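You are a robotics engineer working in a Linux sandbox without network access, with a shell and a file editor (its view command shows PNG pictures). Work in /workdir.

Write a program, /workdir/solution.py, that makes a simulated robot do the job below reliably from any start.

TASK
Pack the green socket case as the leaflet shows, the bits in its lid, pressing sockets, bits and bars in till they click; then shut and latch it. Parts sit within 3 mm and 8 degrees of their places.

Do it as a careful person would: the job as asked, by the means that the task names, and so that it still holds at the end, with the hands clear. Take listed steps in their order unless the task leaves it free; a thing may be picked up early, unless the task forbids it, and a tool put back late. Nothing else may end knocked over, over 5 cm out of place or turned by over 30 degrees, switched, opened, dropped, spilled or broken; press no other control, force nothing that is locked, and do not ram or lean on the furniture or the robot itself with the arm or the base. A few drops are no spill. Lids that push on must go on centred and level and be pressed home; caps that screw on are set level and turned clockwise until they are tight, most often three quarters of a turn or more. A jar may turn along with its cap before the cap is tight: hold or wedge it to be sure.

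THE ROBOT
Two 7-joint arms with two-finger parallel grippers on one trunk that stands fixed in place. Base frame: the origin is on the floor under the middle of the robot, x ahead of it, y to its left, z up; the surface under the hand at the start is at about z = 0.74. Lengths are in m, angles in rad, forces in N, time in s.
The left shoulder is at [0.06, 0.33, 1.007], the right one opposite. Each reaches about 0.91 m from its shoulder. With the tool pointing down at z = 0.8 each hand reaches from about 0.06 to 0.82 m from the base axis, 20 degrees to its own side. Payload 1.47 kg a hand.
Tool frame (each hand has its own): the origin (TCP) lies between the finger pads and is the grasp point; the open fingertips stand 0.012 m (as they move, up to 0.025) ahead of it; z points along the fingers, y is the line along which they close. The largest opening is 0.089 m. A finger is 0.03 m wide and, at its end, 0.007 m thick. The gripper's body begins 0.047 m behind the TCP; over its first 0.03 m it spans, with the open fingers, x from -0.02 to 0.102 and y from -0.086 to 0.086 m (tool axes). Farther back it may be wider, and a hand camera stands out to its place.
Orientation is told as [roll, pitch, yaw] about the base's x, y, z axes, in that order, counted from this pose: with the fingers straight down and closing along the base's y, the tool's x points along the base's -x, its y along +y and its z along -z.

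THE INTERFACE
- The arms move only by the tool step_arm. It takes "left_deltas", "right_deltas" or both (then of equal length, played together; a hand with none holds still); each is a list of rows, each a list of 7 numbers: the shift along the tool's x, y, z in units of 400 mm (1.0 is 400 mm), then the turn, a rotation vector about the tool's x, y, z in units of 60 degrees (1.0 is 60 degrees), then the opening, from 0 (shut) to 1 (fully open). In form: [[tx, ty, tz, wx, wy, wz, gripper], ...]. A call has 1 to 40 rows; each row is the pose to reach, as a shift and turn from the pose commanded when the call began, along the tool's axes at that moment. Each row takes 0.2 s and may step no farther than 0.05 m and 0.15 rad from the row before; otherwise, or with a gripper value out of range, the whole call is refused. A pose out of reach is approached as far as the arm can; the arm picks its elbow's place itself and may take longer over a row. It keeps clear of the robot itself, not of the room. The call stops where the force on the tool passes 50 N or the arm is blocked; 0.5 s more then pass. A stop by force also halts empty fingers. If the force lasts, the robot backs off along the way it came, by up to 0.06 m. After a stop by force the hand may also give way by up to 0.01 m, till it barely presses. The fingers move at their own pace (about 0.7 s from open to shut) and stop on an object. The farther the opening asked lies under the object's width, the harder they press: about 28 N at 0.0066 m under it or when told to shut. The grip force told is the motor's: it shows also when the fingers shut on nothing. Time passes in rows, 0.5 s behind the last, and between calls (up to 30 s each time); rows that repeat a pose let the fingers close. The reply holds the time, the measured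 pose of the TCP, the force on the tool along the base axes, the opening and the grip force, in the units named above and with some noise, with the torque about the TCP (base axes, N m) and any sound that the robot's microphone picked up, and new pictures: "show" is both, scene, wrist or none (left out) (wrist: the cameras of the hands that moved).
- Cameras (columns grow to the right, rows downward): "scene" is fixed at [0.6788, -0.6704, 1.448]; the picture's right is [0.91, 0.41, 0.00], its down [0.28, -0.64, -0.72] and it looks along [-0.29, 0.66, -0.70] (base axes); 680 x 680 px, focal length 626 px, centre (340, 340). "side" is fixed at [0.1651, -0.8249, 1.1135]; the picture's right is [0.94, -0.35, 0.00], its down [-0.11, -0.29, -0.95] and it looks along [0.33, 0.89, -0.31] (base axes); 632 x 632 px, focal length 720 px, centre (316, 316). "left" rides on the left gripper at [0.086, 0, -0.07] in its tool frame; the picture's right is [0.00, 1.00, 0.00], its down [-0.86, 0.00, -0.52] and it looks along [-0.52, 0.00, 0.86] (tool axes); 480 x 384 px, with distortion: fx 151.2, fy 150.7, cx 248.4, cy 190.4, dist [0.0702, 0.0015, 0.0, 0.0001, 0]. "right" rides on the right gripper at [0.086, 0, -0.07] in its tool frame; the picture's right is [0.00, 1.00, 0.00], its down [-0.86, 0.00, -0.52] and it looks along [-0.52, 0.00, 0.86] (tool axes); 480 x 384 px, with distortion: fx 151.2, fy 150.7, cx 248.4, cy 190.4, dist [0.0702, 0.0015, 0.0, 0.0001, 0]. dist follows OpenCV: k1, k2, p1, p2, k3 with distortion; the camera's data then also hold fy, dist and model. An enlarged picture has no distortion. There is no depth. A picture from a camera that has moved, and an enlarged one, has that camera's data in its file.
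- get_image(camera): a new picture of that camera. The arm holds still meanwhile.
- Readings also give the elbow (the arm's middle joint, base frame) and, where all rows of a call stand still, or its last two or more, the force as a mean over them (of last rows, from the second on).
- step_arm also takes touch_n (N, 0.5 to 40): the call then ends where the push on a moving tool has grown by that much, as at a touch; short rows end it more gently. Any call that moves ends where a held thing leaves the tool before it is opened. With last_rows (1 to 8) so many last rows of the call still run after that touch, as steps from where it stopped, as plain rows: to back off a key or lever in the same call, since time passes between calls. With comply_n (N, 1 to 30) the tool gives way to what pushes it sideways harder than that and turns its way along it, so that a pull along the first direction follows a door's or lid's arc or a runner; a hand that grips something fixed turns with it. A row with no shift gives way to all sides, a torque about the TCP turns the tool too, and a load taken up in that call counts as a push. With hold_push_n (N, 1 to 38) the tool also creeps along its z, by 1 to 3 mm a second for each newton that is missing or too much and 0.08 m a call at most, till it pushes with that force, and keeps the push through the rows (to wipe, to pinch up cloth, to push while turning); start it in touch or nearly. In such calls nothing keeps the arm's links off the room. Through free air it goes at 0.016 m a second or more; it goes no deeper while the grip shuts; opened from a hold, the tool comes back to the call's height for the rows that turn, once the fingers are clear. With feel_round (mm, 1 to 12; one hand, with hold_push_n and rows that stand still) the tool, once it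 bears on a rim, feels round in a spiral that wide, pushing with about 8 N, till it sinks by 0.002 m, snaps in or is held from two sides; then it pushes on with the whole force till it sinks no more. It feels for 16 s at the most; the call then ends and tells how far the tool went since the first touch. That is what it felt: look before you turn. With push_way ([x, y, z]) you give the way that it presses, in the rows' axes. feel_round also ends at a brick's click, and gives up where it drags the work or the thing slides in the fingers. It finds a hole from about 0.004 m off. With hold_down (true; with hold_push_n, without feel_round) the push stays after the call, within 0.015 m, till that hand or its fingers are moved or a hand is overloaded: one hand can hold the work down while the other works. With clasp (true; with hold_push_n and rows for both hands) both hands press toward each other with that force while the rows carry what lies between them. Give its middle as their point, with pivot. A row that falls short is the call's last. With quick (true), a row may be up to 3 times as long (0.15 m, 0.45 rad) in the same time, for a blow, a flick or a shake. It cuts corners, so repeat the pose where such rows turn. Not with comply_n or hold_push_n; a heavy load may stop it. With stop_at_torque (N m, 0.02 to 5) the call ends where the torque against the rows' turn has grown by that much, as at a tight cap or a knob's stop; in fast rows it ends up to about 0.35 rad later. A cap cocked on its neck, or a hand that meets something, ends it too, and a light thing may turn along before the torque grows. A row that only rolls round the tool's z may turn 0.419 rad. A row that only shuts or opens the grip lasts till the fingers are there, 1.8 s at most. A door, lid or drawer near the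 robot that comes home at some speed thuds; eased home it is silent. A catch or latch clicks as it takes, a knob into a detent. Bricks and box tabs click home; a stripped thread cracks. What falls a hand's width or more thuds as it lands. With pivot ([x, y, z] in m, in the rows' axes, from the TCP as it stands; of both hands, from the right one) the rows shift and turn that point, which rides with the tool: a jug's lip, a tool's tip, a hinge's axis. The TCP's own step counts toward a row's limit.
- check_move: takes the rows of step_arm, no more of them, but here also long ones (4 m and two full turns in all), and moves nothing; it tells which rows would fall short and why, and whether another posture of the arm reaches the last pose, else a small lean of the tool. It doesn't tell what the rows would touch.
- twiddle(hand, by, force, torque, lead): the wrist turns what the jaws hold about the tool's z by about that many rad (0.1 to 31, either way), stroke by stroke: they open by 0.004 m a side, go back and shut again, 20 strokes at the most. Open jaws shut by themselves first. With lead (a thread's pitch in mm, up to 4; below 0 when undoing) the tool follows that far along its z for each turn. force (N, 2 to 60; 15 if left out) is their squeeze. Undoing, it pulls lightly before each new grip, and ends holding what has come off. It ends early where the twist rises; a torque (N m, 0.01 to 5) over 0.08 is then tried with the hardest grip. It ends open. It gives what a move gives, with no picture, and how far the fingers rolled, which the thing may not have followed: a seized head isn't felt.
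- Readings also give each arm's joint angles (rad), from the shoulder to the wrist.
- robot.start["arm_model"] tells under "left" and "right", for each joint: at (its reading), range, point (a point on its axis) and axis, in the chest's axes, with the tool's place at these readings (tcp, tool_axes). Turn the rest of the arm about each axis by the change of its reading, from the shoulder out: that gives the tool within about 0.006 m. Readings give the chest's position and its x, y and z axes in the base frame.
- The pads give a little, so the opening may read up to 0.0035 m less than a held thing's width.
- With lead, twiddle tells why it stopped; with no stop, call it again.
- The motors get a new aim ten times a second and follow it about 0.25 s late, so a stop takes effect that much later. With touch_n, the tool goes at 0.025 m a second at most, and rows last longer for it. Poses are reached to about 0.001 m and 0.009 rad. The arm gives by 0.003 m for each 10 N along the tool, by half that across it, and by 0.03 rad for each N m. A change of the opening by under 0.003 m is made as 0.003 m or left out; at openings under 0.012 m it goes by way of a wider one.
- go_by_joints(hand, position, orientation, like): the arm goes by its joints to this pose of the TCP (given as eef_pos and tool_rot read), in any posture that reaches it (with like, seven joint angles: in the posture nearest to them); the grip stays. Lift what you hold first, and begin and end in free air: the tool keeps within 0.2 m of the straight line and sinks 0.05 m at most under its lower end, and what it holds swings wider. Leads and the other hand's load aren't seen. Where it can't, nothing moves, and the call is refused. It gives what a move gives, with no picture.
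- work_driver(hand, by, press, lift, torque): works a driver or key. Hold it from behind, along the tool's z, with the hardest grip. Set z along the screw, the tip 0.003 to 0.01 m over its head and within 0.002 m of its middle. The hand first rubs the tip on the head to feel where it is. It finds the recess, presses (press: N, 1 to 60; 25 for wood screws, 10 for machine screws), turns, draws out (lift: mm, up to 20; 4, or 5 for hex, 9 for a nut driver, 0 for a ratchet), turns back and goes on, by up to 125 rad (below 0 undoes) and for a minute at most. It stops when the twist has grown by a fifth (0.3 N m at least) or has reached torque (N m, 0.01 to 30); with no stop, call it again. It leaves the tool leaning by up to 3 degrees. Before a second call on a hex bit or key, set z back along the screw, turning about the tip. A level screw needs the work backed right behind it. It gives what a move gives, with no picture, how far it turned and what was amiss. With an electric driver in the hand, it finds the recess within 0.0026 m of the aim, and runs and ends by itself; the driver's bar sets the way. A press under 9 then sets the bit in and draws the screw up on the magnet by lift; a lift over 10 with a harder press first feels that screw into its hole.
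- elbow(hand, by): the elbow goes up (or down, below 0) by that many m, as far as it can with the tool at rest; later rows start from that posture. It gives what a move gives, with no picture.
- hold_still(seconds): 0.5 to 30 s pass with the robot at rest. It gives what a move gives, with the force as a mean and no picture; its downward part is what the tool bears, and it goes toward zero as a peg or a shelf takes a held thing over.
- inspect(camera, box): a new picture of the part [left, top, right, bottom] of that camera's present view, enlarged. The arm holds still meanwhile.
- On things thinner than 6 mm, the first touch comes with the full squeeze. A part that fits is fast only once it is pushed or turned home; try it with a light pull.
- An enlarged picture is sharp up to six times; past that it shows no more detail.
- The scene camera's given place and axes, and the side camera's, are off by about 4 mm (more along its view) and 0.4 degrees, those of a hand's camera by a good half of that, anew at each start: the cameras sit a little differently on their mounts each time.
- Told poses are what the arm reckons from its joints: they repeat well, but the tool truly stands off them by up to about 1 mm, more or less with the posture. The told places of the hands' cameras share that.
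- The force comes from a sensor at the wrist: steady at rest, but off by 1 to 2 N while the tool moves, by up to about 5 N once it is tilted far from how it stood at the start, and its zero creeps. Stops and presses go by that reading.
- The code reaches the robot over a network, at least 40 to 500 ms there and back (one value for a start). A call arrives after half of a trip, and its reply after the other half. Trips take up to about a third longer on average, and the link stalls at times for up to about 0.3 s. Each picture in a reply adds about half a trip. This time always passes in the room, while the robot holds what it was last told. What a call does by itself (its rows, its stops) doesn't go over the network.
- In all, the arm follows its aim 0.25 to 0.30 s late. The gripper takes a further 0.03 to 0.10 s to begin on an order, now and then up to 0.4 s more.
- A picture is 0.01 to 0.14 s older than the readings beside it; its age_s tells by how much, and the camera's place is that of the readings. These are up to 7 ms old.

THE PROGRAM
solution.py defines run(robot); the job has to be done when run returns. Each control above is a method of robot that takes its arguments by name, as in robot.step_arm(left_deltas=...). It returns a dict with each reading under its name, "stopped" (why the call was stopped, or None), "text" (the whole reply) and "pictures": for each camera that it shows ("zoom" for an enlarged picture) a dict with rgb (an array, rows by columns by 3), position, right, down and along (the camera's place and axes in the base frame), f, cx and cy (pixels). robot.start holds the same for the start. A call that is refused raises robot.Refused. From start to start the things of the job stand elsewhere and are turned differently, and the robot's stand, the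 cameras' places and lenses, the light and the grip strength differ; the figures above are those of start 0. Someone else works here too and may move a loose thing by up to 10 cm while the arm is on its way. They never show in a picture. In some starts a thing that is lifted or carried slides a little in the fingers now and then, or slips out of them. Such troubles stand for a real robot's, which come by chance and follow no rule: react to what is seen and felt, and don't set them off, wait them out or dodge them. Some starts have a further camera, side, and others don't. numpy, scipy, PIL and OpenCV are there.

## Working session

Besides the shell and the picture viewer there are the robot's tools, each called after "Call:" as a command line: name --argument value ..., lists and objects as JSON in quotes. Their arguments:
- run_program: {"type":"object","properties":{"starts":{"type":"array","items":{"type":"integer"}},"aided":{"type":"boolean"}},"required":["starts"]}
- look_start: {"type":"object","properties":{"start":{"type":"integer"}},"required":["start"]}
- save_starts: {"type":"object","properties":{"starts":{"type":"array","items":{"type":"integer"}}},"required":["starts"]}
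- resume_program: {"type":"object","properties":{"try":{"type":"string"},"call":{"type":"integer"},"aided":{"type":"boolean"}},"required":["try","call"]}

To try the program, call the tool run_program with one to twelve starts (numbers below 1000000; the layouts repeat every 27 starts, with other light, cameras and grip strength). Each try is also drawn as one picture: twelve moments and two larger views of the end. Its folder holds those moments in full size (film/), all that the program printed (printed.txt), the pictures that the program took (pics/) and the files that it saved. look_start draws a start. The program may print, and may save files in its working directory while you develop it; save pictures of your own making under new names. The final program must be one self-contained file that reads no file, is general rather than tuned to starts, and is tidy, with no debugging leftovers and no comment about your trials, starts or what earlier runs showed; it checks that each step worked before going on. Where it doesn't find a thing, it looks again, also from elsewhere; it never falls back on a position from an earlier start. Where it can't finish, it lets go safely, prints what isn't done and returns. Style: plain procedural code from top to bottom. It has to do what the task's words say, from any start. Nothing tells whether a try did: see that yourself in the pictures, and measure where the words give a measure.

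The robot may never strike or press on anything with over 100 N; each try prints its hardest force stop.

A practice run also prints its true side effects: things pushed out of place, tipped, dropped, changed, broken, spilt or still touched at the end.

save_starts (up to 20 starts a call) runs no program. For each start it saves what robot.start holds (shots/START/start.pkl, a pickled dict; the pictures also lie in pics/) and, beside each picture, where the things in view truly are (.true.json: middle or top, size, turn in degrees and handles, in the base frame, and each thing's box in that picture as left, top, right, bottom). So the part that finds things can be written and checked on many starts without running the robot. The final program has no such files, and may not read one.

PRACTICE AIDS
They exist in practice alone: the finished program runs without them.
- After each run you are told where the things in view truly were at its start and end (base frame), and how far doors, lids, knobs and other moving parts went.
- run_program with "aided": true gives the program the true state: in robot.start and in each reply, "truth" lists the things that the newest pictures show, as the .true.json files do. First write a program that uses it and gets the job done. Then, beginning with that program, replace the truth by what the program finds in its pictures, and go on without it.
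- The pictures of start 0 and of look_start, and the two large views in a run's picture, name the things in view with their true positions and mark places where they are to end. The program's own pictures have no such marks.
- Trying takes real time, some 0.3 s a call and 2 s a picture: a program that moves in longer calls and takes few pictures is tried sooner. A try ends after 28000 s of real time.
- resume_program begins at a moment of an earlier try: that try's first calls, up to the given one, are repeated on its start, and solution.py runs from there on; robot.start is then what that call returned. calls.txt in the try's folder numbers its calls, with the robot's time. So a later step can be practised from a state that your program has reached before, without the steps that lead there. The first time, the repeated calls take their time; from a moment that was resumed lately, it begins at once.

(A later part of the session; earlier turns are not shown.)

```bash
cd /workdir; cat src/10_geometry.py src/20_arm.py src/30_pictures.py src/35_fit.py
```

```text
"""Pack the socket case, then shut and latch it."""
import itertools
import time  #dev

import cv2
import numpy as np
from scipy import ndimage, optimize
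from scipy.spatial.transform import Rotation

MM = 0.001
DEG = np.pi / 180
HANDS = ("left", "right")


class Setback(Exception):
    """A step did not work out; the caller looks again and starts it anew."""


# ---------------------------------------------------------------- geometry

UP = np.array([0.0, 0.0, 1.0])
DOWN = np.diag([-1.0, 1.0, -1.0, 1.0])


def shift(x=0.0, y=0.0, z=0.0):
    pose = np.eye(4)
    pose[:3, 3] = x, y, z
    return pose


def turn(x=0.0, y=0.0, z=0.0):
    pose = np.eye(4)
    pose[:3, :3] = cv2.Rodrigues(np.array([x, y, z], float))[0]
    return pose


def inverse(pose):
    return np.linalg.inv(pose)


def moved_to(pose, position):
    return shift(*(position - pose[:3, 3])) @ pose


def apply(pose, points):
    return np.asarray(points, float) @ pose[:3, :3].T + pose[:3, 3]


def rotation_vector(pose):
    return Rotation.from_matrix(pose[..., :3, :3]).as_rotvec()


def norm(vectors):
    return np.linalg.norm(vectors, axis=-1)


def unit(vectors):
    return vectors / np.maximum(norm(vectors), 1e-12)[..., None]


def wrap(angle):
    return (angle + np.pi) % (2 * np.pi) - np.pi


def heading(vector):
    return np.arctan2(vector[1], vector[0])


def gap(a, b):
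    """Distance and angle between two poses."""
    cosine = (np.sum(a[:3, :3] * b[:3, :3]) - 1) / 2
    return norm(a[:3, 3] - b[:3, 3]), np.arccos(np.clip(cosine, -1, 1))


def tool_pose(position, yaw, lean=(0.0, 0.0)):
    return shift(*position) @ turn(z=yaw) @ turn(lean[0], lean[1]) @ DOWN


def yaw_and_lean(pose):
    upright = pose @ DOWN
    yaw = np.arctan2(upright[1, 0] - upright[0, 1], upright[0, 0] + upright[1, 1])
    return yaw, rotation_vector(turn(z=-yaw) @ upright)[:2]


def line(start, end, pace=0.04, winding=0):
    """Tool poses from start to end, a row apart; winding adds whole turns about the vertical."""
    (yaw0, lean0), (yaw1, lean1) = yaw_and_lean(start), yaw_and_lean(end)
    sweep = wrap(yaw1 - yaw0) + 2 * np.pi * winding
    way = end[:3, 3] - start[:3, 3]
    rows = int(np.ceil(max(norm(way) / pace, np.hypot(sweep, 1.3 * norm(lean1 - lean0)) / 0.135, 1)))
    return [tool_pose(start[:3, 3] + t * way, yaw0 + t * sweep, lean0 + t * (lean1 - lean0))
            for t in np.arange(1, rows + 1) / rows]


# ---------------------------------------------------------------- the arms

FULL_OPENING = 0.089


def tip_reach(opening):
    """How far the fingertips stand ahead of the TCP; they swing on links 55 mm long."""
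    return np.sqrt(0.055 ** 2 - (opening / 2 - 0.009) ** 2) - 0.030


def listen(job, reply):
    sounds = " ".join(row for row in reply["text"].split("\n") if row.startswith("heard"))
    job["clicked"] |= "snap" in sounds or "click" in sounds


def note_readings(job, reply):
    for hand in HANDS:
        arm = job[hand]
        pose = shift(*reply[hand + "_eef_pos"])
        pose[:3, :3] = Rotation.from_euler("xyz", reply[hand + "_tool_rot"]).as_matrix()
        arm["pose"] = pose @ DOWN
        arm["joints"] = np.array(reply[hand + "_joint angles"], float)
        arm["force"] = np.array(reply[hand + "_ft_force"], float)
        arm["width"] = float(reply[hand + "_gripper_width"])


def forward(arm, joints):
    """Tool poses, joint places and joint axes for a batch of joint angles."""
    model = arm["model"]
    rotation = np.tile(arm["chest"][:3, :3], (len(joints), 1, 1))
    offset = np.tile(arm["chest"][:3, 3], (len(joints), 1))
    places, axes = [], []
    for point, axis, angle in zip(model["point"], unit(model["axis"]), (joints - model["at"]).T):
        places.append(rotation @ point + offset)
        axes.append(rotation @ axis)
        rotation = rotation @ Rotation.from_rotvec(angle[:, None] * axis).as_matrix()
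        offset = places[-1] - rotation @ point
    poses = np.tile(np.eye(4), (len(joints), 1, 1))
    poses[:, :3, :3] = rotation @ model["tool_axes"].T
    poses[:, :3, 3] = rotation @ model["tcp"] + offset
    return poses, np.stack(places, 1), np.stack(axes, 1)


def solve_joints(arm, joints, goals, rounds):
    """Least-motion inverse kinematics: the joints, what is left of the error, and the joint places."""
    for _ in range(rounds + 1):
        poses, places, axes = forward(arm, joints)
        error = np.hstack([goals[:, :3, 3] - poses[:, :3, 3],
                           0.3 * rotation_vector(goals[:, :3, :3] @ poses[:, :3, :3].transpose(0, 2, 1))])
        if norm(error).max() < 0.5 * MM:
            break
        columns = np.concatenate([np.cross(axes, poses[:, None, :3, 3] - places), 0.3 * axes], 2)
        square = columns.transpose(0, 2, 1) @ columns + 1e-4 * np.eye(6)
        step = (columns @ np.linalg.solve(square, error[..., None]))[..., 0]
        joints = joints + step / np.maximum(np.abs(step).max(1, keepdims=True) / 0.4, 1)
    return joints, norm(error), places


def easy_postures(arm, goals):
    """The elbow-up joints for each goal, reached from a posture that faces it."""
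    model = arm["model"]
    outward = goals[:, :3, 3] - 0.25 * goals[:, :3, 2] - apply(arm["chest"], model["point"][0])
    bearing = heading(outward.T)
    upright = goals @ DOWN
    yaw = np.arctan2(upright[:, 1, 0] - upright[:, 0, 1], upright[:, 0, 0] + upright[:, 1, 1])
    sense = np.sign(model["axis"][0][2])
    seeds = np.tile([0.0, 0.2, 0.0, 1.9, 0.0, 1.04, 0.0], (len(goals), 1))
    seeds[:, 0] = sense * bearing
    seeds[:, 6] = sense * wrap(bearing - yaw + np.pi)
    joints, error, places = solve_joints(arm, seeds, goals, 14)
    joints[:, 6] = wrap(joints[:, 6])
    return joints, error, places


def slack(arm, joints, error):
    """How far postures are from the joints' ends and from a stretched elbow, in rad; below 0 if out of reach."""
    low, high = arm["model"]["range"].T
    room = np.minimum(joints - low, high - joints)
    room[:, 3] = np.minimum(joints[:, 3] - 0.45, 2 * (high[3] - joints[:, 3]) + 0.05)
    return np.where(error < 2 * MM, room.min(1), -1.0)


def arm_line(arm, tools):
    """Points along the arm, from the shoulder to the fingers, with the tool at each of these poses."""
    places = np.concatenate([easy_postures(arm, tools)[2], tools[:, None, :3, 3]], axis=1)
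    return np.linspace(places[:, :-1], places[:, 1:], 8).reshape(-1, 3)


def row_to(arm, pose):
    change = inverse(arm["aim"]) @ pose
    return [*map(float, change[:3, 3] / 0.4), *map(float, rotation_vector(change) / (60 * DEG)),
            arm["opening"] / FULL_OPENING]


def play(job, hand, poses, opening=None, **options):
    """Send the tool through the poses, a row each. Returns why it stopped, or None."""
    arm = job[hand]
    if opening is not None:
        arm["opening"] = float(np.clip(opening, 0, FULL_OPENING))
    for first in range(0, len(poses), 40):
        rows = [row_to(arm, pose) for pose in poses[first:first + 40]]
        reply = job["robot"].step_arm(**{hand + "_deltas": rows}, **options)
        note_readings(job, reply)
        listen(job, reply)
        arm["aim"] = poses[first + len(rows) - 1]
        distance, angle = gap(arm["aim"], arm["pose"])
        log_move(job, hand, reply, len(rows), options)  #dev
        if reply["stopped"] or (distance - 1.2 * MM * norm(arm["force"]) > 6 * MM) or angle > 0.1:
            arm["aim"] = arm["pose"] if angle > 0.02 else moved_to(arm["aim"], arm["pose"][:3, 3])
            return reply["stopped"] or "the arm fell short"
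    return None


def give(arm, direction):
    """Where to aim, per metre of over-travel, so that the springy arm pushes purely along the direction."""
    poses, places, axes = forward(arm, arm["joints"][None])
    columns = np.cross(axes[0], apply(poses[0], [0, 0, 0.025]) - places[0])
    way = columns.T @ columns @ direction
    return 0.3 * direction + 0.7 * way / (way @ direction)


# ---------------------------------------------------------------- pictures

WHITE = np.array([1.03, 1.0, 0.905], np.float32)
# Two mixes of red, green and blue in which the checks of the tablecloth cancel out.
UNCHECKED = np.array([[-0.548, 0.458, 1.090], [-0.624, 1.619, -0.995]], np.float32)
# Middle of the hue and its half width in degrees, and the least saturation.
HUES = {"red": (3, 8, 0.42), "orange": (21, 8, 0.50), "yellow": (50, 11, 0.42), "green": (122, 12, 0.38),
        "blue": (226, 10, 0.38), "purple": (275, 16, 0.30), "pink": (339, 12, 0.22),
        "shell": (146, 18, 0.20), "cloth": (204, 12, 0.12), "floor": (28, 12, 0.16)}
LAYERS = ["edge", *HUES, "white", "dark", "busy"]
EDGE_BINS = 8


def camera_pose(picture):
    pose = shift(*picture["position"])
    axes = np.stack([picture["right"], picture["down"], picture["along"]], 1)
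    pose[:3, :3] = Rotation.from_matrix(axes).as_matrix()
    return pose


def ring(centre, radius, count=12):
    angles = np.arange(count) * 2 * np.pi / count
    return np.asarray(centre) + radius * np.stack([np.cos(angles), np.sin(angles), 0 * angles], 1)


def photograph(job, hand, points):
    """An enlarged picture of the points, taken by the hand's camera."""
    arm = job[hand]
    lens = arm["lens"]
    seen = apply(inverse(arm["pose"] @ arm["mount"]), points)
    flat = np.clip(seen[:, :2] / np.maximum(seen[:, 2:], 0.02), -2, 2)
    square = (flat ** 2).sum(1, keepdims=True)
    flat *= 1 + lens["dist"][0] * square + lens["dist"][1] * square ** 2
    pixels = flat * [lens["f"], lens["fy"]] + [lens["cx"], lens["cy"]]
    size = np.array(lens["rgb"].shape[1::-1])
    half = size / 2 * np.clip((np.ptp(pixels, axis=0) / size).max(), 1 / 6, 0.8)
    middle = np.clip((pixels.min(0) + pixels.max(0)) / 2, half, size - half)
    box = [int(round(side)) for side in (*(middle - half), *(middle + half))]
    reply = job["robot"].inspect(camera=hand, box=box)
    listen(job, reply)
    picture = reply["pictures"]["zoom"]
    arm["pose"] = camera_pose(picture) @ inverse(arm["mount"])
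    return {"rgb": np.asarray(picture["rgb"]), "f": picture["f"], "centre": np.array([picture["cx"], picture["cy"]]),
            "camera": shift(*arm["pose"][:3, :3] @ arm["mount_error"]) @ camera_pose(picture),
            "tool": arm["pose"], "width": arm["width"], "layers": {}}


def project(view, points):
    """Pixel places and depths of the points."""
    seen = (points - view["camera"][:3, 3]) @ view["camera"][:3, :3]
    depth = np.maximum(seen[..., 2], 0.01)
    return seen[..., :2] * (view["f"] / depth)[..., None] + (view["centre"] - 0.5), depth


def ramp(value, low, high):
    return np.clip((value - low) / (high - low), 0, 1)


def develop(view):
    """Colours, and edges other than those of the cloth's pattern."""
    soft = cv2.GaussianBlur(view["rgb"] / WHITE, (0, 0), 1.0)
    mixes = soft @ UNCHECKED.T
    level = cv2.GaussianBlur(soft.max(2), (0, 0), 3) + 25
    slopes = np.stack([cv2.Sobel(mixes, -1, 1, 0), cv2.Sobel(mixes, -1, 0, 1)], -1)
    strength = norm(slopes)
    slope = np.where(strength[..., :1] > strength[..., 1:], slopes[:, :, 0], slopes[:, :, 1]) / level[..., None]
    across, down = (np.ascontiguousarray(1000 * part, np.int16) for part in np.moveaxis(slope, 2, 0))
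    view["layers"].update(hsv=np.float16(cv2.cvtColor(soft, cv2.COLOR_RGB2HSV)), plain=np.float16(mixes[..., 0]),
                          direction=np.float16(np.arctan2(slope[..., 0], -slope[..., 1])),
                          lines=cv2.Canny(across, down, 170, 300, L2gradient=True) > 0)


def likeness(view, name):
    """How well each pixel fits the name, from 0 to 1."""
    layers = view["layers"]
    hue, saturation, value = np.float32(np.moveaxis(layers["hsv"], 2, 0))
    if name == "white":
        return ramp(saturation, 0.3, 0.2) * (1 - likeness(view, "dark"))
    if name == "dark":
        brightest = cv2.blur(cv2.dilate(value, np.ones((61, 61), np.uint8)), (61, 61))
        return ramp(value / np.maximum(brightest, 1), 0.55, 0.35)
    if name == "busy":
        plain = np.uint8(np.clip(layers["plain"], 0, 255))
        ground = cv2.medianBlur(plain, 101)
        contrast = cv2.blur(cv2.absdiff(plain, ground) / (np.float32(ground) + 20), (9, 9))
        texture = cv2.blur(np.float32(layers["lines"]), (31, 31))
        return ramp(contrast, 0.04, 0.12) * ramp(texture, 0.04, 0.07) * (1 - likeness(view, "cloth"))
    middle, half, least = HUES[name]
    off = np.abs((hue - middle + 180) % 360 - 180)
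    return ramp(off, half + 2, half - 2) * ramp(saturation, least - 0.06, least + 0.06) * ramp(value, 20, 35)


def edge_distances(view):
    """For each direction, how many pixels each pixel lies from the nearest edge that runs that way."""
    lines, direction = view["layers"]["lines"], np.float32(view["layers"]["direction"])
    near = [np.abs(wrap(2 * direction - 2 * np.pi * i / EDGE_BINS)) < 48 * DEG for i in range(EDGE_BINS)]
    return np.stack([cv2.distanceTransform(np.uint8(~(lines & chosen)), cv2.DIST_L2, 5) for chosen in near])


def layer(view, name):
    """The likeness from 0 to 255, or for "edge" the distances in quarters of a pixel; kept as bytes."""
    layers = view["layers"]
    if not layers:
        develop(view)
    if name not in layers:
        values = 4 * edge_distances(view) if name == "edge" else 255 * likeness(view, name)
        layers[name] = np.uint8(np.minimum(values + 0.5, 255))
    return layers[name]


def clear_pixels(view, solids):
    """The pixels that none of the solids, given by their corners, cover."""
    clear = np.zeros(view["rgb"].shape[:2], np.uint8)
    clear[3:-3, 3:-3] = 1
    for corners in solids:
        hull = cv2.convexHull(np.int32(np.clip(project(view, corners)[0], -9000, 9000)))
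        cv2.fillConvexPoly(clear, hull, 0)
    return clear > 0


# ---------------------------------------------------------------- fitting models to pictures
# A model is a table of marks. Each has a place, the direction of its edge, the direction from which it can be
# seen, a radius by which it lies out on a round body's outline, the layer that it is to match, and a weight.

def marks(points, weight, match="edge", along=(1, 0, 0), facing=(0, 0, 0), radius=0.0):
    table = np.zeros((len(points), 12))
    table[:, :3], table[:, 3:6], table[:, 6:9] = np.asarray(points) * MM, unit(np.asarray(along, float)), facing
    table[:, 9:] = radius * MM, LAYERS.index(match), weight / len(points)
    return table


def stroke(start, end, weight, count=6, facing=(0, 0, 0)):
    return marks(np.linspace(start, end, 2 * count + 1)[1::2], weight, "edge", np.subtract(end, start), facing)


def circle(centre, radius, weight, count=16):
    spokes = ring(0, 1, count)
    return marks(centre + radius * spokes, weight, along=np.cross(spokes, (0, 0, 1)))


def frame(x0, x1, y0, y1, z, weight, count=3):
    corners = [(x0, y0, z), (x1, y0, z), (x1, y1, z), (x0, y1, z)]
    return np.vstack([stroke(corners[i - 1], corners[i], weight / 4, count) for i in range(4)])


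def patch(xs, ys, z, weight, match):
    return marks(list(itertools.product(xs, ys, [z])), weight, match)


def flanks(x0, x1, radius, weight, match="edge", count=8):
    """Both outlines of a cylinder that lies along x."""
    axis = np.linspace((x0, 0, 0), (x1, 0, 0), count)
    return np.vstack([marks(axis, weight / 2, match, radius=side * radius) for side in (1, -1)])


def hoop(x, radius, weight, match="edge", face=0, count=20):
    """A circle round x: on the cylinder's side, or on the end face that looks toward face * x."""
    spokes = np.roll(ring(0, 1, count), 1, axis=1)
    return marks((x, 0, 0) + radius * spokes, weight, match, np.cross(spokes, (1, 0, 0)),
                 (face, 0, 0) if face else spokes)


def placed(model, pose, scale=1.0):
    """The model moved to the pose, with its weights scaled."""
    directions = model[:, 3:9].reshape(-1, 2, 3) @ pose[:3, :3].T
    return np.hstack([apply(pose, model[:, :3]), directions.reshape(-1, 6), model[:, 9:] * (1, 1, scale)])


def pixel_index(view, pixels):
    rows, columns = view["rgb"].shape[:2]
    whole = (pixels + 0.5).astype(int)
    return np.clip(whole[..., 1], 0, rows - 1) * columns + np.clip(whole[..., 0], 0, columns - 1)


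def aspect(view, clear, model, poses):
    """For each pose: where the marks lie on the body, which face the camera, which show, and their edges' bins."""
    rotations, places = poses[:, :3, :3], poses[:, None, :3, 3]
    to_eye = (view["camera"][:3, 3] - places) @ rotations - model[:, :3]
    sideways = np.cross(model[:, 3:6], to_eye)
    points = model[:, :3] + sideways * (model[:, 9] / np.sqrt(np.maximum(norm(sideways) ** 2 - model[:, 9] ** 2,
                                                                         1e-6)))[..., None]
    pixels = project(view, points @ rotations.transpose(0, 2, 1) + places)[0]
    ahead = project(view, (points + MM * model[:, 3:6]) @ rotations.transpose(0, 2, 1) + places)[0] - pixels
    bins = np.round(np.arctan2(ahead[..., 1], ahead[..., 0]) / np.pi * EDGE_BINS).astype(int) % EDGE_BINS
    turned_to_eye = (unit(to_eye) * model[:, 6:9]).sum(-1) >= 0.2 * norm(model[:, 6:9])
    return points, turned_to_eye, turned_to_eye & clear.ravel()[pixel_index(view, pixels)], bins


def agreement(views, clears, model, poses, tolerance, share):
    """How well the poses, in groups that lie near their first, match the views: about 0 to 1."""
    total, possible = 0.0, 0.03 * np.abs(model[:, 11]).sum()
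    for view, clear in zip(views, clears):
        points, facing, shown, bins = aspect(view, clear, model, poses[:, 0])
        pixels, depth = project(view, points[:, None] @ poses[..., :3, :3].swapaxes(2, 3) + poses[..., None, :3, 3])
        index = pixel_index(view, pixels)
        weights = (shown * model[:, 11])[:, None]
        possible = possible + np.maximum(weights, 0).sum(-1)
        for number in np.unique(model[:, 10]).astype(int):
            chosen = model[:, 10] == number
            values = layer(view, LAYERS[number]).ravel()
            if number == 0:
                distance = values[index[..., chosen] + clear.size * bins[:, None, chosen]] / np.float32(4)
                match = 1 / (1 + (distance / (0.7 + tolerance * view["f"] / depth[:, :1, chosen])) ** 2)
            else:
                match = values[index[..., chosen]] / np.float32(255)
            total = total + (match * weights[..., chosen]).sum(-1)
    return total / np.maximum(possible, share * (facing @ np.maximum(model[:, 11], 0))[:, None])


def fit(views, model, guesses, spread, axes=np.eye(4), hidden=(), rounds=12, share=0.0):
    """The pose near one of the guesses that matches the views best, and its agreement.

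    spread tells how far it may lie from a guess: three shifts in mm and three turns in degrees along the axes.
    hidden lists solids that stand before the thing; share is how much of it has to show for a full score."""
    random = np.random.default_rng(0)
    clears = [clear_pixels(view, hidden) for view in views]
    guesses = np.reshape(guesses, (-1, 4, 4))
    scale = np.array(spread) * np.repeat([MM, DEG], 3)
    offsets = np.zeros((len(guesses), 6))
    reach = max(scale[:3].max(), MM)
    for step in np.geomspace(1, 0.12 * MM / reach, rounds):
        tries = random.normal(size=(len(guesses), 48 if len(guesses) > 4 else 160, 6)) * step * (scale > 0)
        tries *= random.uniform(size=(*tries.shape[:2], 1)) * 1.2 + 0.2
        tries[:, 0] = 0
        tries += offsets[:, None]
        changes = (tries * scale).reshape(-1, 2, 3) @ axes[:3, :3].T
        poses = np.repeat(guesses, tries.shape[1], axis=0)
        poses[:, :3, 3] += changes[:, 0]
        poses[:, :3, :3] = Rotation.from_rotvec(changes[:, 1]).as_matrix() @ poses[:, :3, :3]
        poses = poses.reshape(len(guesses), -1, 4, 4)
        scores = np.vstack([agreement(views, clears, model, poses[i:i + 8], 0.25 * MM + 0.4 * step * reach, share)
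                            for i in range(0, len(poses), 8)])
        scores -= 0.002 * norm(tries) ** 2
        best = scores.argmax(1)
        kept = np.argsort(-scores.max(1))[:max(2, int(0.7 * len(guesses)))]
        guesses, offsets = guesses[kept], tries[kept, best[kept]]
    return poses[kept[0], best[kept[0]]], scores.max()
```

```bash
cd /workdir; cat src/40_things.py src/45_finding.py
```

```text
# ---------------------------------------------------------------- the things of the job, in mm
# A part's x runs along it: toward a socket's hexagon, a bit's or bar's tip, the ratchet's handle.
# The case's origin is on the table under the middle of its tray, with x toward the hinge.

SOCKETS = [(10, "red", 17), (11, "orange", 18), (12, "yellow", 18.5), (13, "green", 19),
           (14, "blue", 20.5), (15, "purple", 22), (17, "pink", 24), (19, "white", 26)]
BITS = ["red", "orange", "yellow", "green", "blue", "purple", "white"]
PEGS = [110.1, 79.85, 49.3, 18.4, -12.55, -43.9, -75.4, -107.2]
BIT_CLIPS = [105, 70, 35, 0, -35, -70, -105]


def band(x0, x1, radius, colour):
    rims = [hoop(x0, radius, 2), hoop(x1, radius, 2)]
    if colour == "white":
        return np.vstack([*rims, hoop((x0 + x1) / 2, radius, 2, colour),
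                          *[flanks(x0, x1, 0.6 * radius, -2, stray, 4) for stray in ("cloth", "shell")]])
    inside = [hoop(x, radius, 1.5, colour, count=12) for x in (x0 + 1, (x0 + x1) / 2, x1 - 1)]
    beside = [hoop(x, radius, -1.5, colour, count=12) for x in (x0 - 1.2, x1 + 1.2)]
    return np.vstack([*rims, *inside, *beside, flanks(x0, x1, radius + 1.2, -2, colour, 4)])


def socket_model(size, colour, radius):
    return np.vstack([flanks(-14, 14, radius, 3), band(-3, 10.7, radius, colour),
                      hoop(-14.3, radius, 1), hoop(14.3, radius, 1),
                      hoop(-15, radius - 0.6, 1, face=-1), hoop(15, radius - 0.6, 1.5, face=1),
                      hoop(-15, 3, 0.5, "dark", -1, 6), hoop(-15, 5.2, 0.7, face=-1),
                      hoop(15, 0.53 * size, 0.7, face=1)])


def bit_model(colour):
    return np.vstack([flanks(-24, 0, 8.6, 3), band(-16, -1, 8.6, colour), hoop(-24.3, 8.5, 1.5),
                      hoop(-25, 7.9, 0.5, face=-1), hoop(-25, 3, 0.3, "dark", -1, 6),
                      flanks(7, 13, 3.6, 0.7, count=3), flanks(15, 22, 2.7, 0.7, count=3),
                      flanks(8, 23, 1, 1.5, "dark", 5), flanks(12, 23, 7, -0.7, "dark", 3)])


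def bar_model(length):
    end = length / 2
    outline = [flanks(1 - end, 18 - end, 8.5, 2.5), flanks(21 - end, 23 - end, 7.2, 0.5, count=2),
               flanks(27 - end, -5, 5.7, end / 60), flanks(-3, 11, 6, 0.5, count=4),
               flanks(14, end - 13, 5.7, end / 50), flanks(end - 9, end - 1, 4.9, 0.8, count=3)]
    crosswise = [hoop(0.5 - end, 8.4, 2.5), hoop(-end, 7.9, 0.5, face=-1), hoop(-end, 3, 0.3, "dark", -1, 6),
                 hoop(25.2 - end, 5.7, 1.5), hoop(-4, 5.9, 1), hoop(12, 5.9, 1.2), hoop(end - 11.7, 5.6, 2),
                 hoop(end - 0.3, 4.9, 2)]
    not_there = [*[flanks(-end, end, 1.5, -2, stray) for stray in ("dark", "cloth", "shell")],
                 flanks(end + 7, end + 18, 5.7, -1, count=4), flanks(-end - 18, -end - 7, 5.7, -1, count=4)]
    return np.vstack(outline + crosswise + not_there)


def ratchet_model():
    handle = np.vstack([flanks(22, 92, 9.7, 2, count=10), flanks(22, 92, 5, 1, "dark"), hoop(14.5, 10.4, 2, "red"),
                        hoop(11.4, 10.4, 1.5), hoop(17.9, 10.4, 1.5)])
    handle[:, 2] -= 3.3 * MM
    return np.vstack([handle, circle((-85.5, 0, 3), 15.7, 1.5), circle((-85.5, 0, 3.5), 11.7, 2),
                      marks(ring((-85.5, 0, 3.5), 9.5), 1, "dark"),
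                      *[stroke((-55, y, -1), (8, y, -1), 0.7, 10) for y in (-5.7, 5.7)]])


def seat_marks(part):
    """What shows at a part's place in the case: the part itself, or what is printed there."""
    x, y, _ = part["seat"][:3, 3] / MM
    end, half = part["length"] / MM / 2, part["width"] / MM / 2
    if part["seated"]:
        return placed(part["model"][part["model"][:, 11] > 0], part["seat"], 0.2)
    if part["kind"] == "socket":
        return np.vstack([circle((x, y, 5), half + 1.6, 1.5), marks(ring((x, y, 5), half - 0.5, 6), 0.7, part["colour"])])
    if part["kind"] == "bit":
        return frame(157, 181, y - 3.7, y + 3.7, 5, 0.7, 2)
    stretches = [(6.2, 55, -15), (10.2, -23, -80)] if part["kind"] == "ratchet" else [(5.7, y + end - 26, y - end + 30)]
    rows = [stroke((x + side, y0, 5), (x + side, y1, 5), 0.5) for half, y0, y1 in stretches for side in (half, -half)]
    return np.vstack([*rows, stroke((x - 4, y - end, 5), (x + 4, y - end, 5), 0.3, 2)])


def case_model(parts):
    rows = [patch(np.linspace(-55, 215, 10), (-133, 133), 27, 1, "shell"),
            patch((-72, 72, 84, 228), np.linspace(-110, 110, 6), 27, 1, "shell"), *map(seat_marks, parts)]
    for y, colour in zip(BIT_CLIPS, BITS):
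        rows += [frame(99.7, 119.7, y - 15, y + 15, 5, 1.5), patch((101.5, 118), (y - 10, y + 10), 5, 0.7, colour)]
    for side, (inset, z) in itertools.product((1, -1), [(1.1, 27), (9.5, 5)]):
        x, y = 78 + side * (153 - inset), side * (136 - inset)
        rows += [stroke((middle - 50, y, z), (middle + 50, y, z), 0.4, 6, (0, -side, 0)) for middle in (0, 156)]
        if x < 0 or z == 5:
            rows += [stroke((x, -110, z), (x, 110, z), 0.8, 12, (-side, 0, 0.3))]
    return np.vstack(rows)


def shut_case_model():
    rows = [patch(np.linspace(-68, 68, 5), (-129, -115, 115, 129), 54, 2, "shell")]
    for side in (1, -1):
        rows += [stroke((-55, side * 135, 54), (55, side * 135, 54), 2, 12),
                 stroke((side * 74, -115, 54), (side * 74, 115, 54), 4, 24)]
    return np.vstack(rows)


def finger_model(opening):
    tip, rows = tip_reach(opening) / MM, []
    for side in (1, -1):
        pad, plate, back = side * (opening / MM / 2 + np.array([0, 2, 6.2]))
        rows += [stroke((-15, pad, tip - 30), (-15, pad, tip - 6), 1, 10),
                 stroke((-10, pad, tip - 1), (10, pad, tip - 1), 1, 10),
                 stroke((16, back, tip - 16), (16, back, tip - 5), 1, 10),
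                 stroke((15, plate, tip - 1.4), (15, back, tip - 1.4), 0.7)]
    return np.vstack(rows)


def new_part(name, kind, colour, model, length, width, rest, seat, facing, slope=0.0):
    """rest and slope tell how it lies on the table, seat and facing how it sits in the case."""
    return {"name": name, "kind": kind, "colour": colour, "model": model, "length": length * MM, "width": width * MM,
            "rest": shift(z=rest * MM) @ turn(y=slope * DEG), "seat": shift(*np.multiply(seat, MM)) @ facing,
            "pose": None, "seated": False, "failed grips": [], "not at": []}


def leaflet_parts():
    """The parts in the order in which the leaflet packs them."""
    upright, rightward = turn(y=-90 * DEG), turn(z=-90 * DEG)
    parts = [new_part(f"{size} mm socket", "socket", colour, socket_model(size, colour, width / 2),
                      30, width, width / 2, (47, y, 20), upright) for (size, colour, width), y in zip(SOCKETS, PEGS)]
    parts += [new_part("long bar", "bar", "white", bar_model(150), 150, 17, 7.25, (-3, 47, 16), rightward, 1.3),
              new_part("short bar", "bar", "white", bar_model(75), 75, 17, 7.45, (-3, -82.1, 16), rightward, 3.5),
              new_part("ratchet", "ratchet", "red", ratchet_model(), 203, 26, 13, (-47, -6, 19), rightward)]
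    return parts + [new_part(f"{colour} bit", "bit", colour, bit_model(colour), 50, 17.3, 8.6, (156, y, 17), np.eye(4))
                    for colour, y in zip(BITS, BIT_CLIPS)]


def box_corners(low, high):
    return np.array(list(itertools.product(*zip(low, high)))) * MM


def finger_solids(view):
    """The fingers that stand in a view, by their corners."""
    tip, half = tip_reach(view["width"]) / MM, view["width"] / MM / 2
    boxes = [box_corners((-17, half - 1, tip - 45), (17, half + 7.5, tip + 1)),
             box_corners((-9, half, tip - 60), (9, half + 15, tip - 6))]
    return [apply(view["tool"], corners * (1, side, 1)) for corners in boxes for side in (1, -1)]


def part_solid(part, pose, margin=1.5):
    """The corners of a prism round the part."""
    spokes = np.roll(ring(0, part["width"] / 2 + margin * MM), 1, axis=1)
    end = np.array([part["length"] / 2 + margin * MM, 0, 0])
    return apply(pose, np.vstack([spokes - end, spokes + end]))


def known_solids(job):
    return [part_solid(part, part["pose"], 5) for part in job["parts"] if part["pose"] is not None]


def lies_in(case, point):
    x, y, _ = apply(inverse(case), point)
    return -0.075 < x < 0.232 and abs(y) < 0.136


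def may_hide(case, view, point):
    """Whether the case can stand between the camera and a point beside it."""
    x, y, _ = apply(inverse(case), [view["camera"][:3, 3], point]).T
    return not (x.max() < -0.075 or x.min() > 0.266 or y.max() < -0.136 or y.min() > 0.136)


def case_solids(case):
    """The open case, the tabs on its lid and its latch flap, by their corners."""
    boxes = [((-76, -137, 0), (234, 137, 28)), ((234, -96, 10), (240, 96, 28)), ((234, -25, 20), (266, 25, 34))]
    return [apply(case, box_corners(low, high)) for low, high in boxes]


# ---------------------------------------------------------------- finding things on the table

TABLE = 0.74
CELL = 2 * MM
GRID = np.dstack(np.meshgrid(np.arange(0.2, 0.98, CELL), np.arange(-0.72, 0.72, CELL), [TABLE], indexing="ij"))
# The bare bars mirror what they lie on, so less of their outline shows.
MIRROR_ALLOWANCE = 1.2


def from_above(view, image, height):
    """The image laid onto the grid at that height over the table."""
    pixels = np.float32(project(view, GRID + (0, 0, height))[0])
    return cv2.remap(np.float32(image), pixels, None, cv2.INTER_LINEAR)


def blobs(mask, closing, least_area):
    """The grid points of each patch in the mask, the largest first; sizes in mm."""
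    disc = cv2.getStructuringElement(cv2.MORPH_ELLIPSE, (int(closing * MM / CELL) | 1,) * 2)
    labels, _ = ndimage.label(cv2.morphologyEx(np.uint8(mask), cv2.MORPH_CLOSE, disc))
    areas = np.bincount(labels.ravel())[1:] * (CELL / MM) ** 2
    return [GRID[labels == i + 1] for i in np.argsort(-areas) if areas[i] >= least_area]


def spots(views, name, hidden=(), height=0.012):
    """Where any of the views shows that layer."""
    shown = [layer(view, name) * clear_pixels(view, [*hidden, *finger_solids(view)]) for view in views]
    return np.any([from_above(view, image, height) > 127 for view, image in zip(views, shown)], axis=0)


def mosaic(views):
    """One top view of the table, with the exposures evened out."""
    total, cover = np.zeros(GRID.shape, np.float32), np.full(GRID.shape[:2], 1e-6, np.float32)
    for view in views:
        colours = from_above(view, view["rgb"], 0)
        inside = from_above(view, clear_pixels(view, finger_solids(view)), 0) > 0.99
        common = inside & (cover > 0.5) & (colours.max(2) < 245) & (colours.min(2) > 15)
        gain = np.median(total[common, 1] / cover[common] / colours[common, 1]) if common.sum() > 50 else 1
        total += colours * (gain * inside)[..., None]
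        cover += inside
    return {"rgb": total / cover[..., None], "layers": {}}


def find_room(views):
    """The cloth's corners, the wall's distance and the foot of the leaflet that leans on the wall."""
    top = mosaic(views)
    blue = layer(top, "cloth") > 127
    cloths = blobs(blue, 20, 8000)
    if not cloths:
        raise Setback("the table is not in view")
    low, high = np.percentile(np.vstack(cloths), [0.5, 99.5], axis=0)
    plain = np.float32(layer(top, "plain"))
    on_cloth = np.all((GRID >= low - 0.01) & (GRID <= high + 0.01), axis=2)
    beside = np.all((GRID >= low - (-0.05, 0.05, 0)) & (GRID <= high + 0.05), axis=2) & ~on_cloth
    pale = (plain > 1.55 * np.median(plain[beside])) & (GRID[..., 0] > high[0] - 0.08)
    pale &= ~ndimage.binary_closing(blue & on_cloth, np.ones((11, 11)))
    behind = blobs(ndimage.binary_opening(pale, np.ones((3, 3))), 10, 5000)
    if not behind:
        raise Setback("the wall is not in view")
    behind = np.vstack(behind)
    ys = GRID[0, (GRID[0, :, 1] > low[1]) & (GRID[0, :, 1] < high[1]), 1]
    ends = np.array([behind[behind[:, 1] == y, 0].min(initial=GRID[-1, 0, 0]) for y in ys])
    wall = np.percentile(ends, 60) - 0.004
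    near = ndimage.binary_opening(ndimage.binary_closing(ends < wall - 0.04, np.ones(41)), np.ones(25))
    leaflet = (np.percentile(ends[near], 12), ys[near].max()) if near.any() else None
    return {"cloth": (low, high), "wall": wall, "leaflet": leaflet}


def views_of(views, point, radius):
    """The views that show the place, grouped by where they were taken from; the nearest group first."""
    groups = {}
    for view in sorted(views, key=lambda view: norm(view["camera"][:3, 3] - point)):
        pixels = project(view, np.vstack([ring(point, radius), ring(point, radius / 3)]))[0]
        if np.all((pixels > 0) & (pixels < view["rgb"].shape[1::-1]), axis=1).mean() > 0.2:
            eye = next((eye for eye in groups if norm(view["camera"][:3, 3] - eye) < 0.01), None)
            groups.setdefault(eye or tuple(view["camera"][:3, 3]), []).append(view)
    return list(groups.values())


def find_case(job, views, hidden=()):
    """The pose of the open case, from two of its coloured labels or discs that lie the right way apart; or None."""
    prints = [(colour, (109.7, y)) for colour, y in zip(BITS[:-1], BIT_CLIPS)]
    prints += [(colour, (47, y)) for (_, colour, _), y in zip(SOCKETS[:-1], PEGS)]
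    seen = {colour: [points.mean(0)[:2] for points in blobs(spots(views, colour, hidden, 0.005), 8, 120)[:8]]
            for colour, _ in prints}
    matches = [(np.multiply(place, MM), point) for colour, place in prints for point in seen[colour]]
    guesses = [shift(*p, TABLE) @ turn(z=heading(q - p) - heading(b - a)) @ shift(*-a)
               for (a, p), (b, q) in itertools.combinations(matches, 2)
               if norm(b - a) > 0.02 and abs(norm(q - p) - norm(b - a)) < 0.005]
    guesses.sort(key=lambda guess: -sum(norm(apply(guess, (*a, 0))[:2] - p) < 0.007 for a, p in matches))
    for group in views_of(views, apply(guesses[0], (0.1, 0, 0)), 0.1) if guesses else ():
        pose, score = fit(group, case_model(job["parts"]), guesses[:12], (3, 3, 0, 0, 0, 1.5),
                          hidden=[*hidden, *finger_solids(group[0])])
        log("case score %.2f" % score)  #dev
        if score > 0.42:
            return pose
    return None


def find_shut_case(views):
    """The pose of the shut case, from the outline of its lid; or None."""
    for points in blobs(spots(views, "shell", height=0.054), 20, 15000)[:1]:
        corners = cv2.boxPoints(cv2.minAreaRect(np.float32(points[:, :2] / MM))) * MM
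        short = min(corners[1] - corners[0], corners[2] - corners[1], key=norm)
        guess = shift(*corners.mean(0), TABLE) @ turn(z=heading(short * np.sign(short[0])))
        group = views_of(views, guess[:3, 3], 0.08)[0]
        pose, score = fit(group, shut_case_model(), [guess] * 12, (6, 6, 0, 0, 0, 2), hidden=finger_solids(group[0]),
                          share=0.5)
        log("shut case", fmt(pose[:3, 3]), "%.1f deg score %.2f" % (heading(pose[:, 0]) / DEG, score))  #dev
        if score > 0.4:
            return pose
    return None


def is_upright(pose):
    return abs(pose[2, 0]) > 0.7


def fit_loose(job, views, part, point):
    """The best pose of a part with its colour near the point, on the table or in the case, and its agreement."""
    hidden = [solid for view in views for solid in finger_solids(view)]
    yaws = np.arange(0, 360, 20 if part["length"] < 0.07 else 10) * DEG
    lying = [shift(*point[:2], TABLE) @ turn(z=yaw) @ shift(along - colour_offset(part)) @ part["rest"]
             for yaw in yaws for along in ((0.008, -0.008) if part["colour"] == "white" else (0,))]
    standing = [[shift(*point[:2], TABLE + part["length"] / 2) @ turn(y=way * DEG)] * 8
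                for way in (90, -90) if part["kind"] == "socket"]
    if lies_in(job["case"], point):
        slope = min(0.016 / part["length"], 25 * DEG)
        lying = [shift(z=0.011) @ pose @ turn(y=way * slope) for pose in lying for way in (-1, 0, 1)]
        spread = (5, 5, 5, 0.5 * slope / DEG, 0.5 * slope / DEG, 8)
        fits = [fit(views, part["model"], poses, spread, hidden=hidden, rounds=18, share=0.7)
                for poses in [lying, *[shift(z=0.008) @ poses for poses in standing]]]
    else:
        hidden += case_solids(job["case"]) if may_hide(job["case"], views[0], point) else []
        fits = [fit(views, part["model"], poses, (4, 4, 0, 0, 0, 7), hidden=hidden, share=0.8)
                for poses in [lying, *standing]]
    pose, score = max(fits, key=lambda found: found[1])
    return pose, score * (MIRROR_ALLOWANCE if part["kind"] == "bar" else 1)


def colour_offset(part):
    """How far ahead of a part's middle the patch lies by which it is noticed."""
    return 0.0 if part["colour"] == "white" else {"socket": 0.004, "bit": -0.008, "ratchet": 0.014}[part["kind"]]


def middles(mask, closing, least_area):
    return [(points.min(0) + points.max(0)) / 2 for points in blobs(mask, closing, least_area)]


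def match_parts(job, views, parts, places):
    """Share the places out among the parts so that they match best, and give those that match their poses."""
    scores, poses = np.full((len(parts), min(len(places), 18)), 0.45), {}
    solid = case_blocks(job["case"])[3:9] + part_blocks(job["parts"])
    for i, j in np.ndindex(*scores.shape):
        for group in views_of(views, places[j], parts[i]["length"] / 2)[:2]:
            pose, score = fit_loose(job, group, parts[i], places[j])
            score -= 0.1 * sum(norm(pose[:3, 3] - place) < 0.02 for place in parts[i]["not at"])
            if score > scores[i, j] and distance_to(solid, part_balls(parts[i], pose)[:, :3]).min() > 0.002:
                scores[i, j], poses[i, j] = score, pose
    for i, j in zip(*optimize.linear_sum_assignment(-(scores - 0.45) ** 2)):
        parts[i]["pose"] = poses.get((i, j))
    log("match", *["%s %s" % (p["name"], fmt(np.where(s > .45, s, 0), 100, 0)) for p, s in zip(parts, scores)])  #dev


def missing(job, colour=None):
    return [part for part in job["parts"] if part["pose"] is None and colour in (None, part["colour"])]


def find_parts(job, views):
    """Find the loose parts: on the table by their colours, then by their shapes, and last in the case."""
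    room, shell = job["room"], case_solids(job["case"])
    for part in job["parts"]:
        part["pose"] = part["pose"] if part["seated"] else None
    low, high = room["cloth"]
    table = (GRID[..., 0] > low[0] - 0.04) & (GRID[..., 0] < room["wall"] - 0.005)
    if room["leaflet"]:
        table &= (GRID[..., 0] < room["leaflet"][0] - 0.014) | (GRID[..., 1] > room["leaflet"][1] + 0.02)
    for colour in HUES:
        if missing(job, colour):
            mask = spots(views, colour, shell + known_solids(job)) & table
            match_parts(job, views, missing(job, colour), middles(mask, 8, 60))
    table &= ~ndimage.binary_dilation(ndimage.binary_opening(spots(views, "floor"), iterations=5), iterations=5)
    table &= GRID[..., 0] < room["wall"] - 0.02
    clear_of_edges = table & np.all((GRID > low - (0.008, 0.18, 1)) & (GRID < high + 0.18), axis=2)
    for region, thinnest in [(clear_of_edges, 2), (table, 3)]:
        if missing(job):
            mask = ndimage.binary_closing(spots(views, "busy", shell + known_solids(job)) & region, iterations=2)
            mask = ndimage.binary_opening(ndimage.binary_fill_holes(mask), iterations=thinnest)
            match_parts(job, views, missing(job), middles(mask, 4, 220))
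    inside = np.all(np.abs(apply(inverse(job["case"]), GRID) - (0.078, 0, 0)) < (0.153, 0.136, 1), axis=2)
    for part in missing(job):
        mask = ndimage.binary_opening(spots(views, part["colour"], known_solids(job), 0.02) & inside)
        match_parts(job, views, [part], middles(mask, 6, 40))
```

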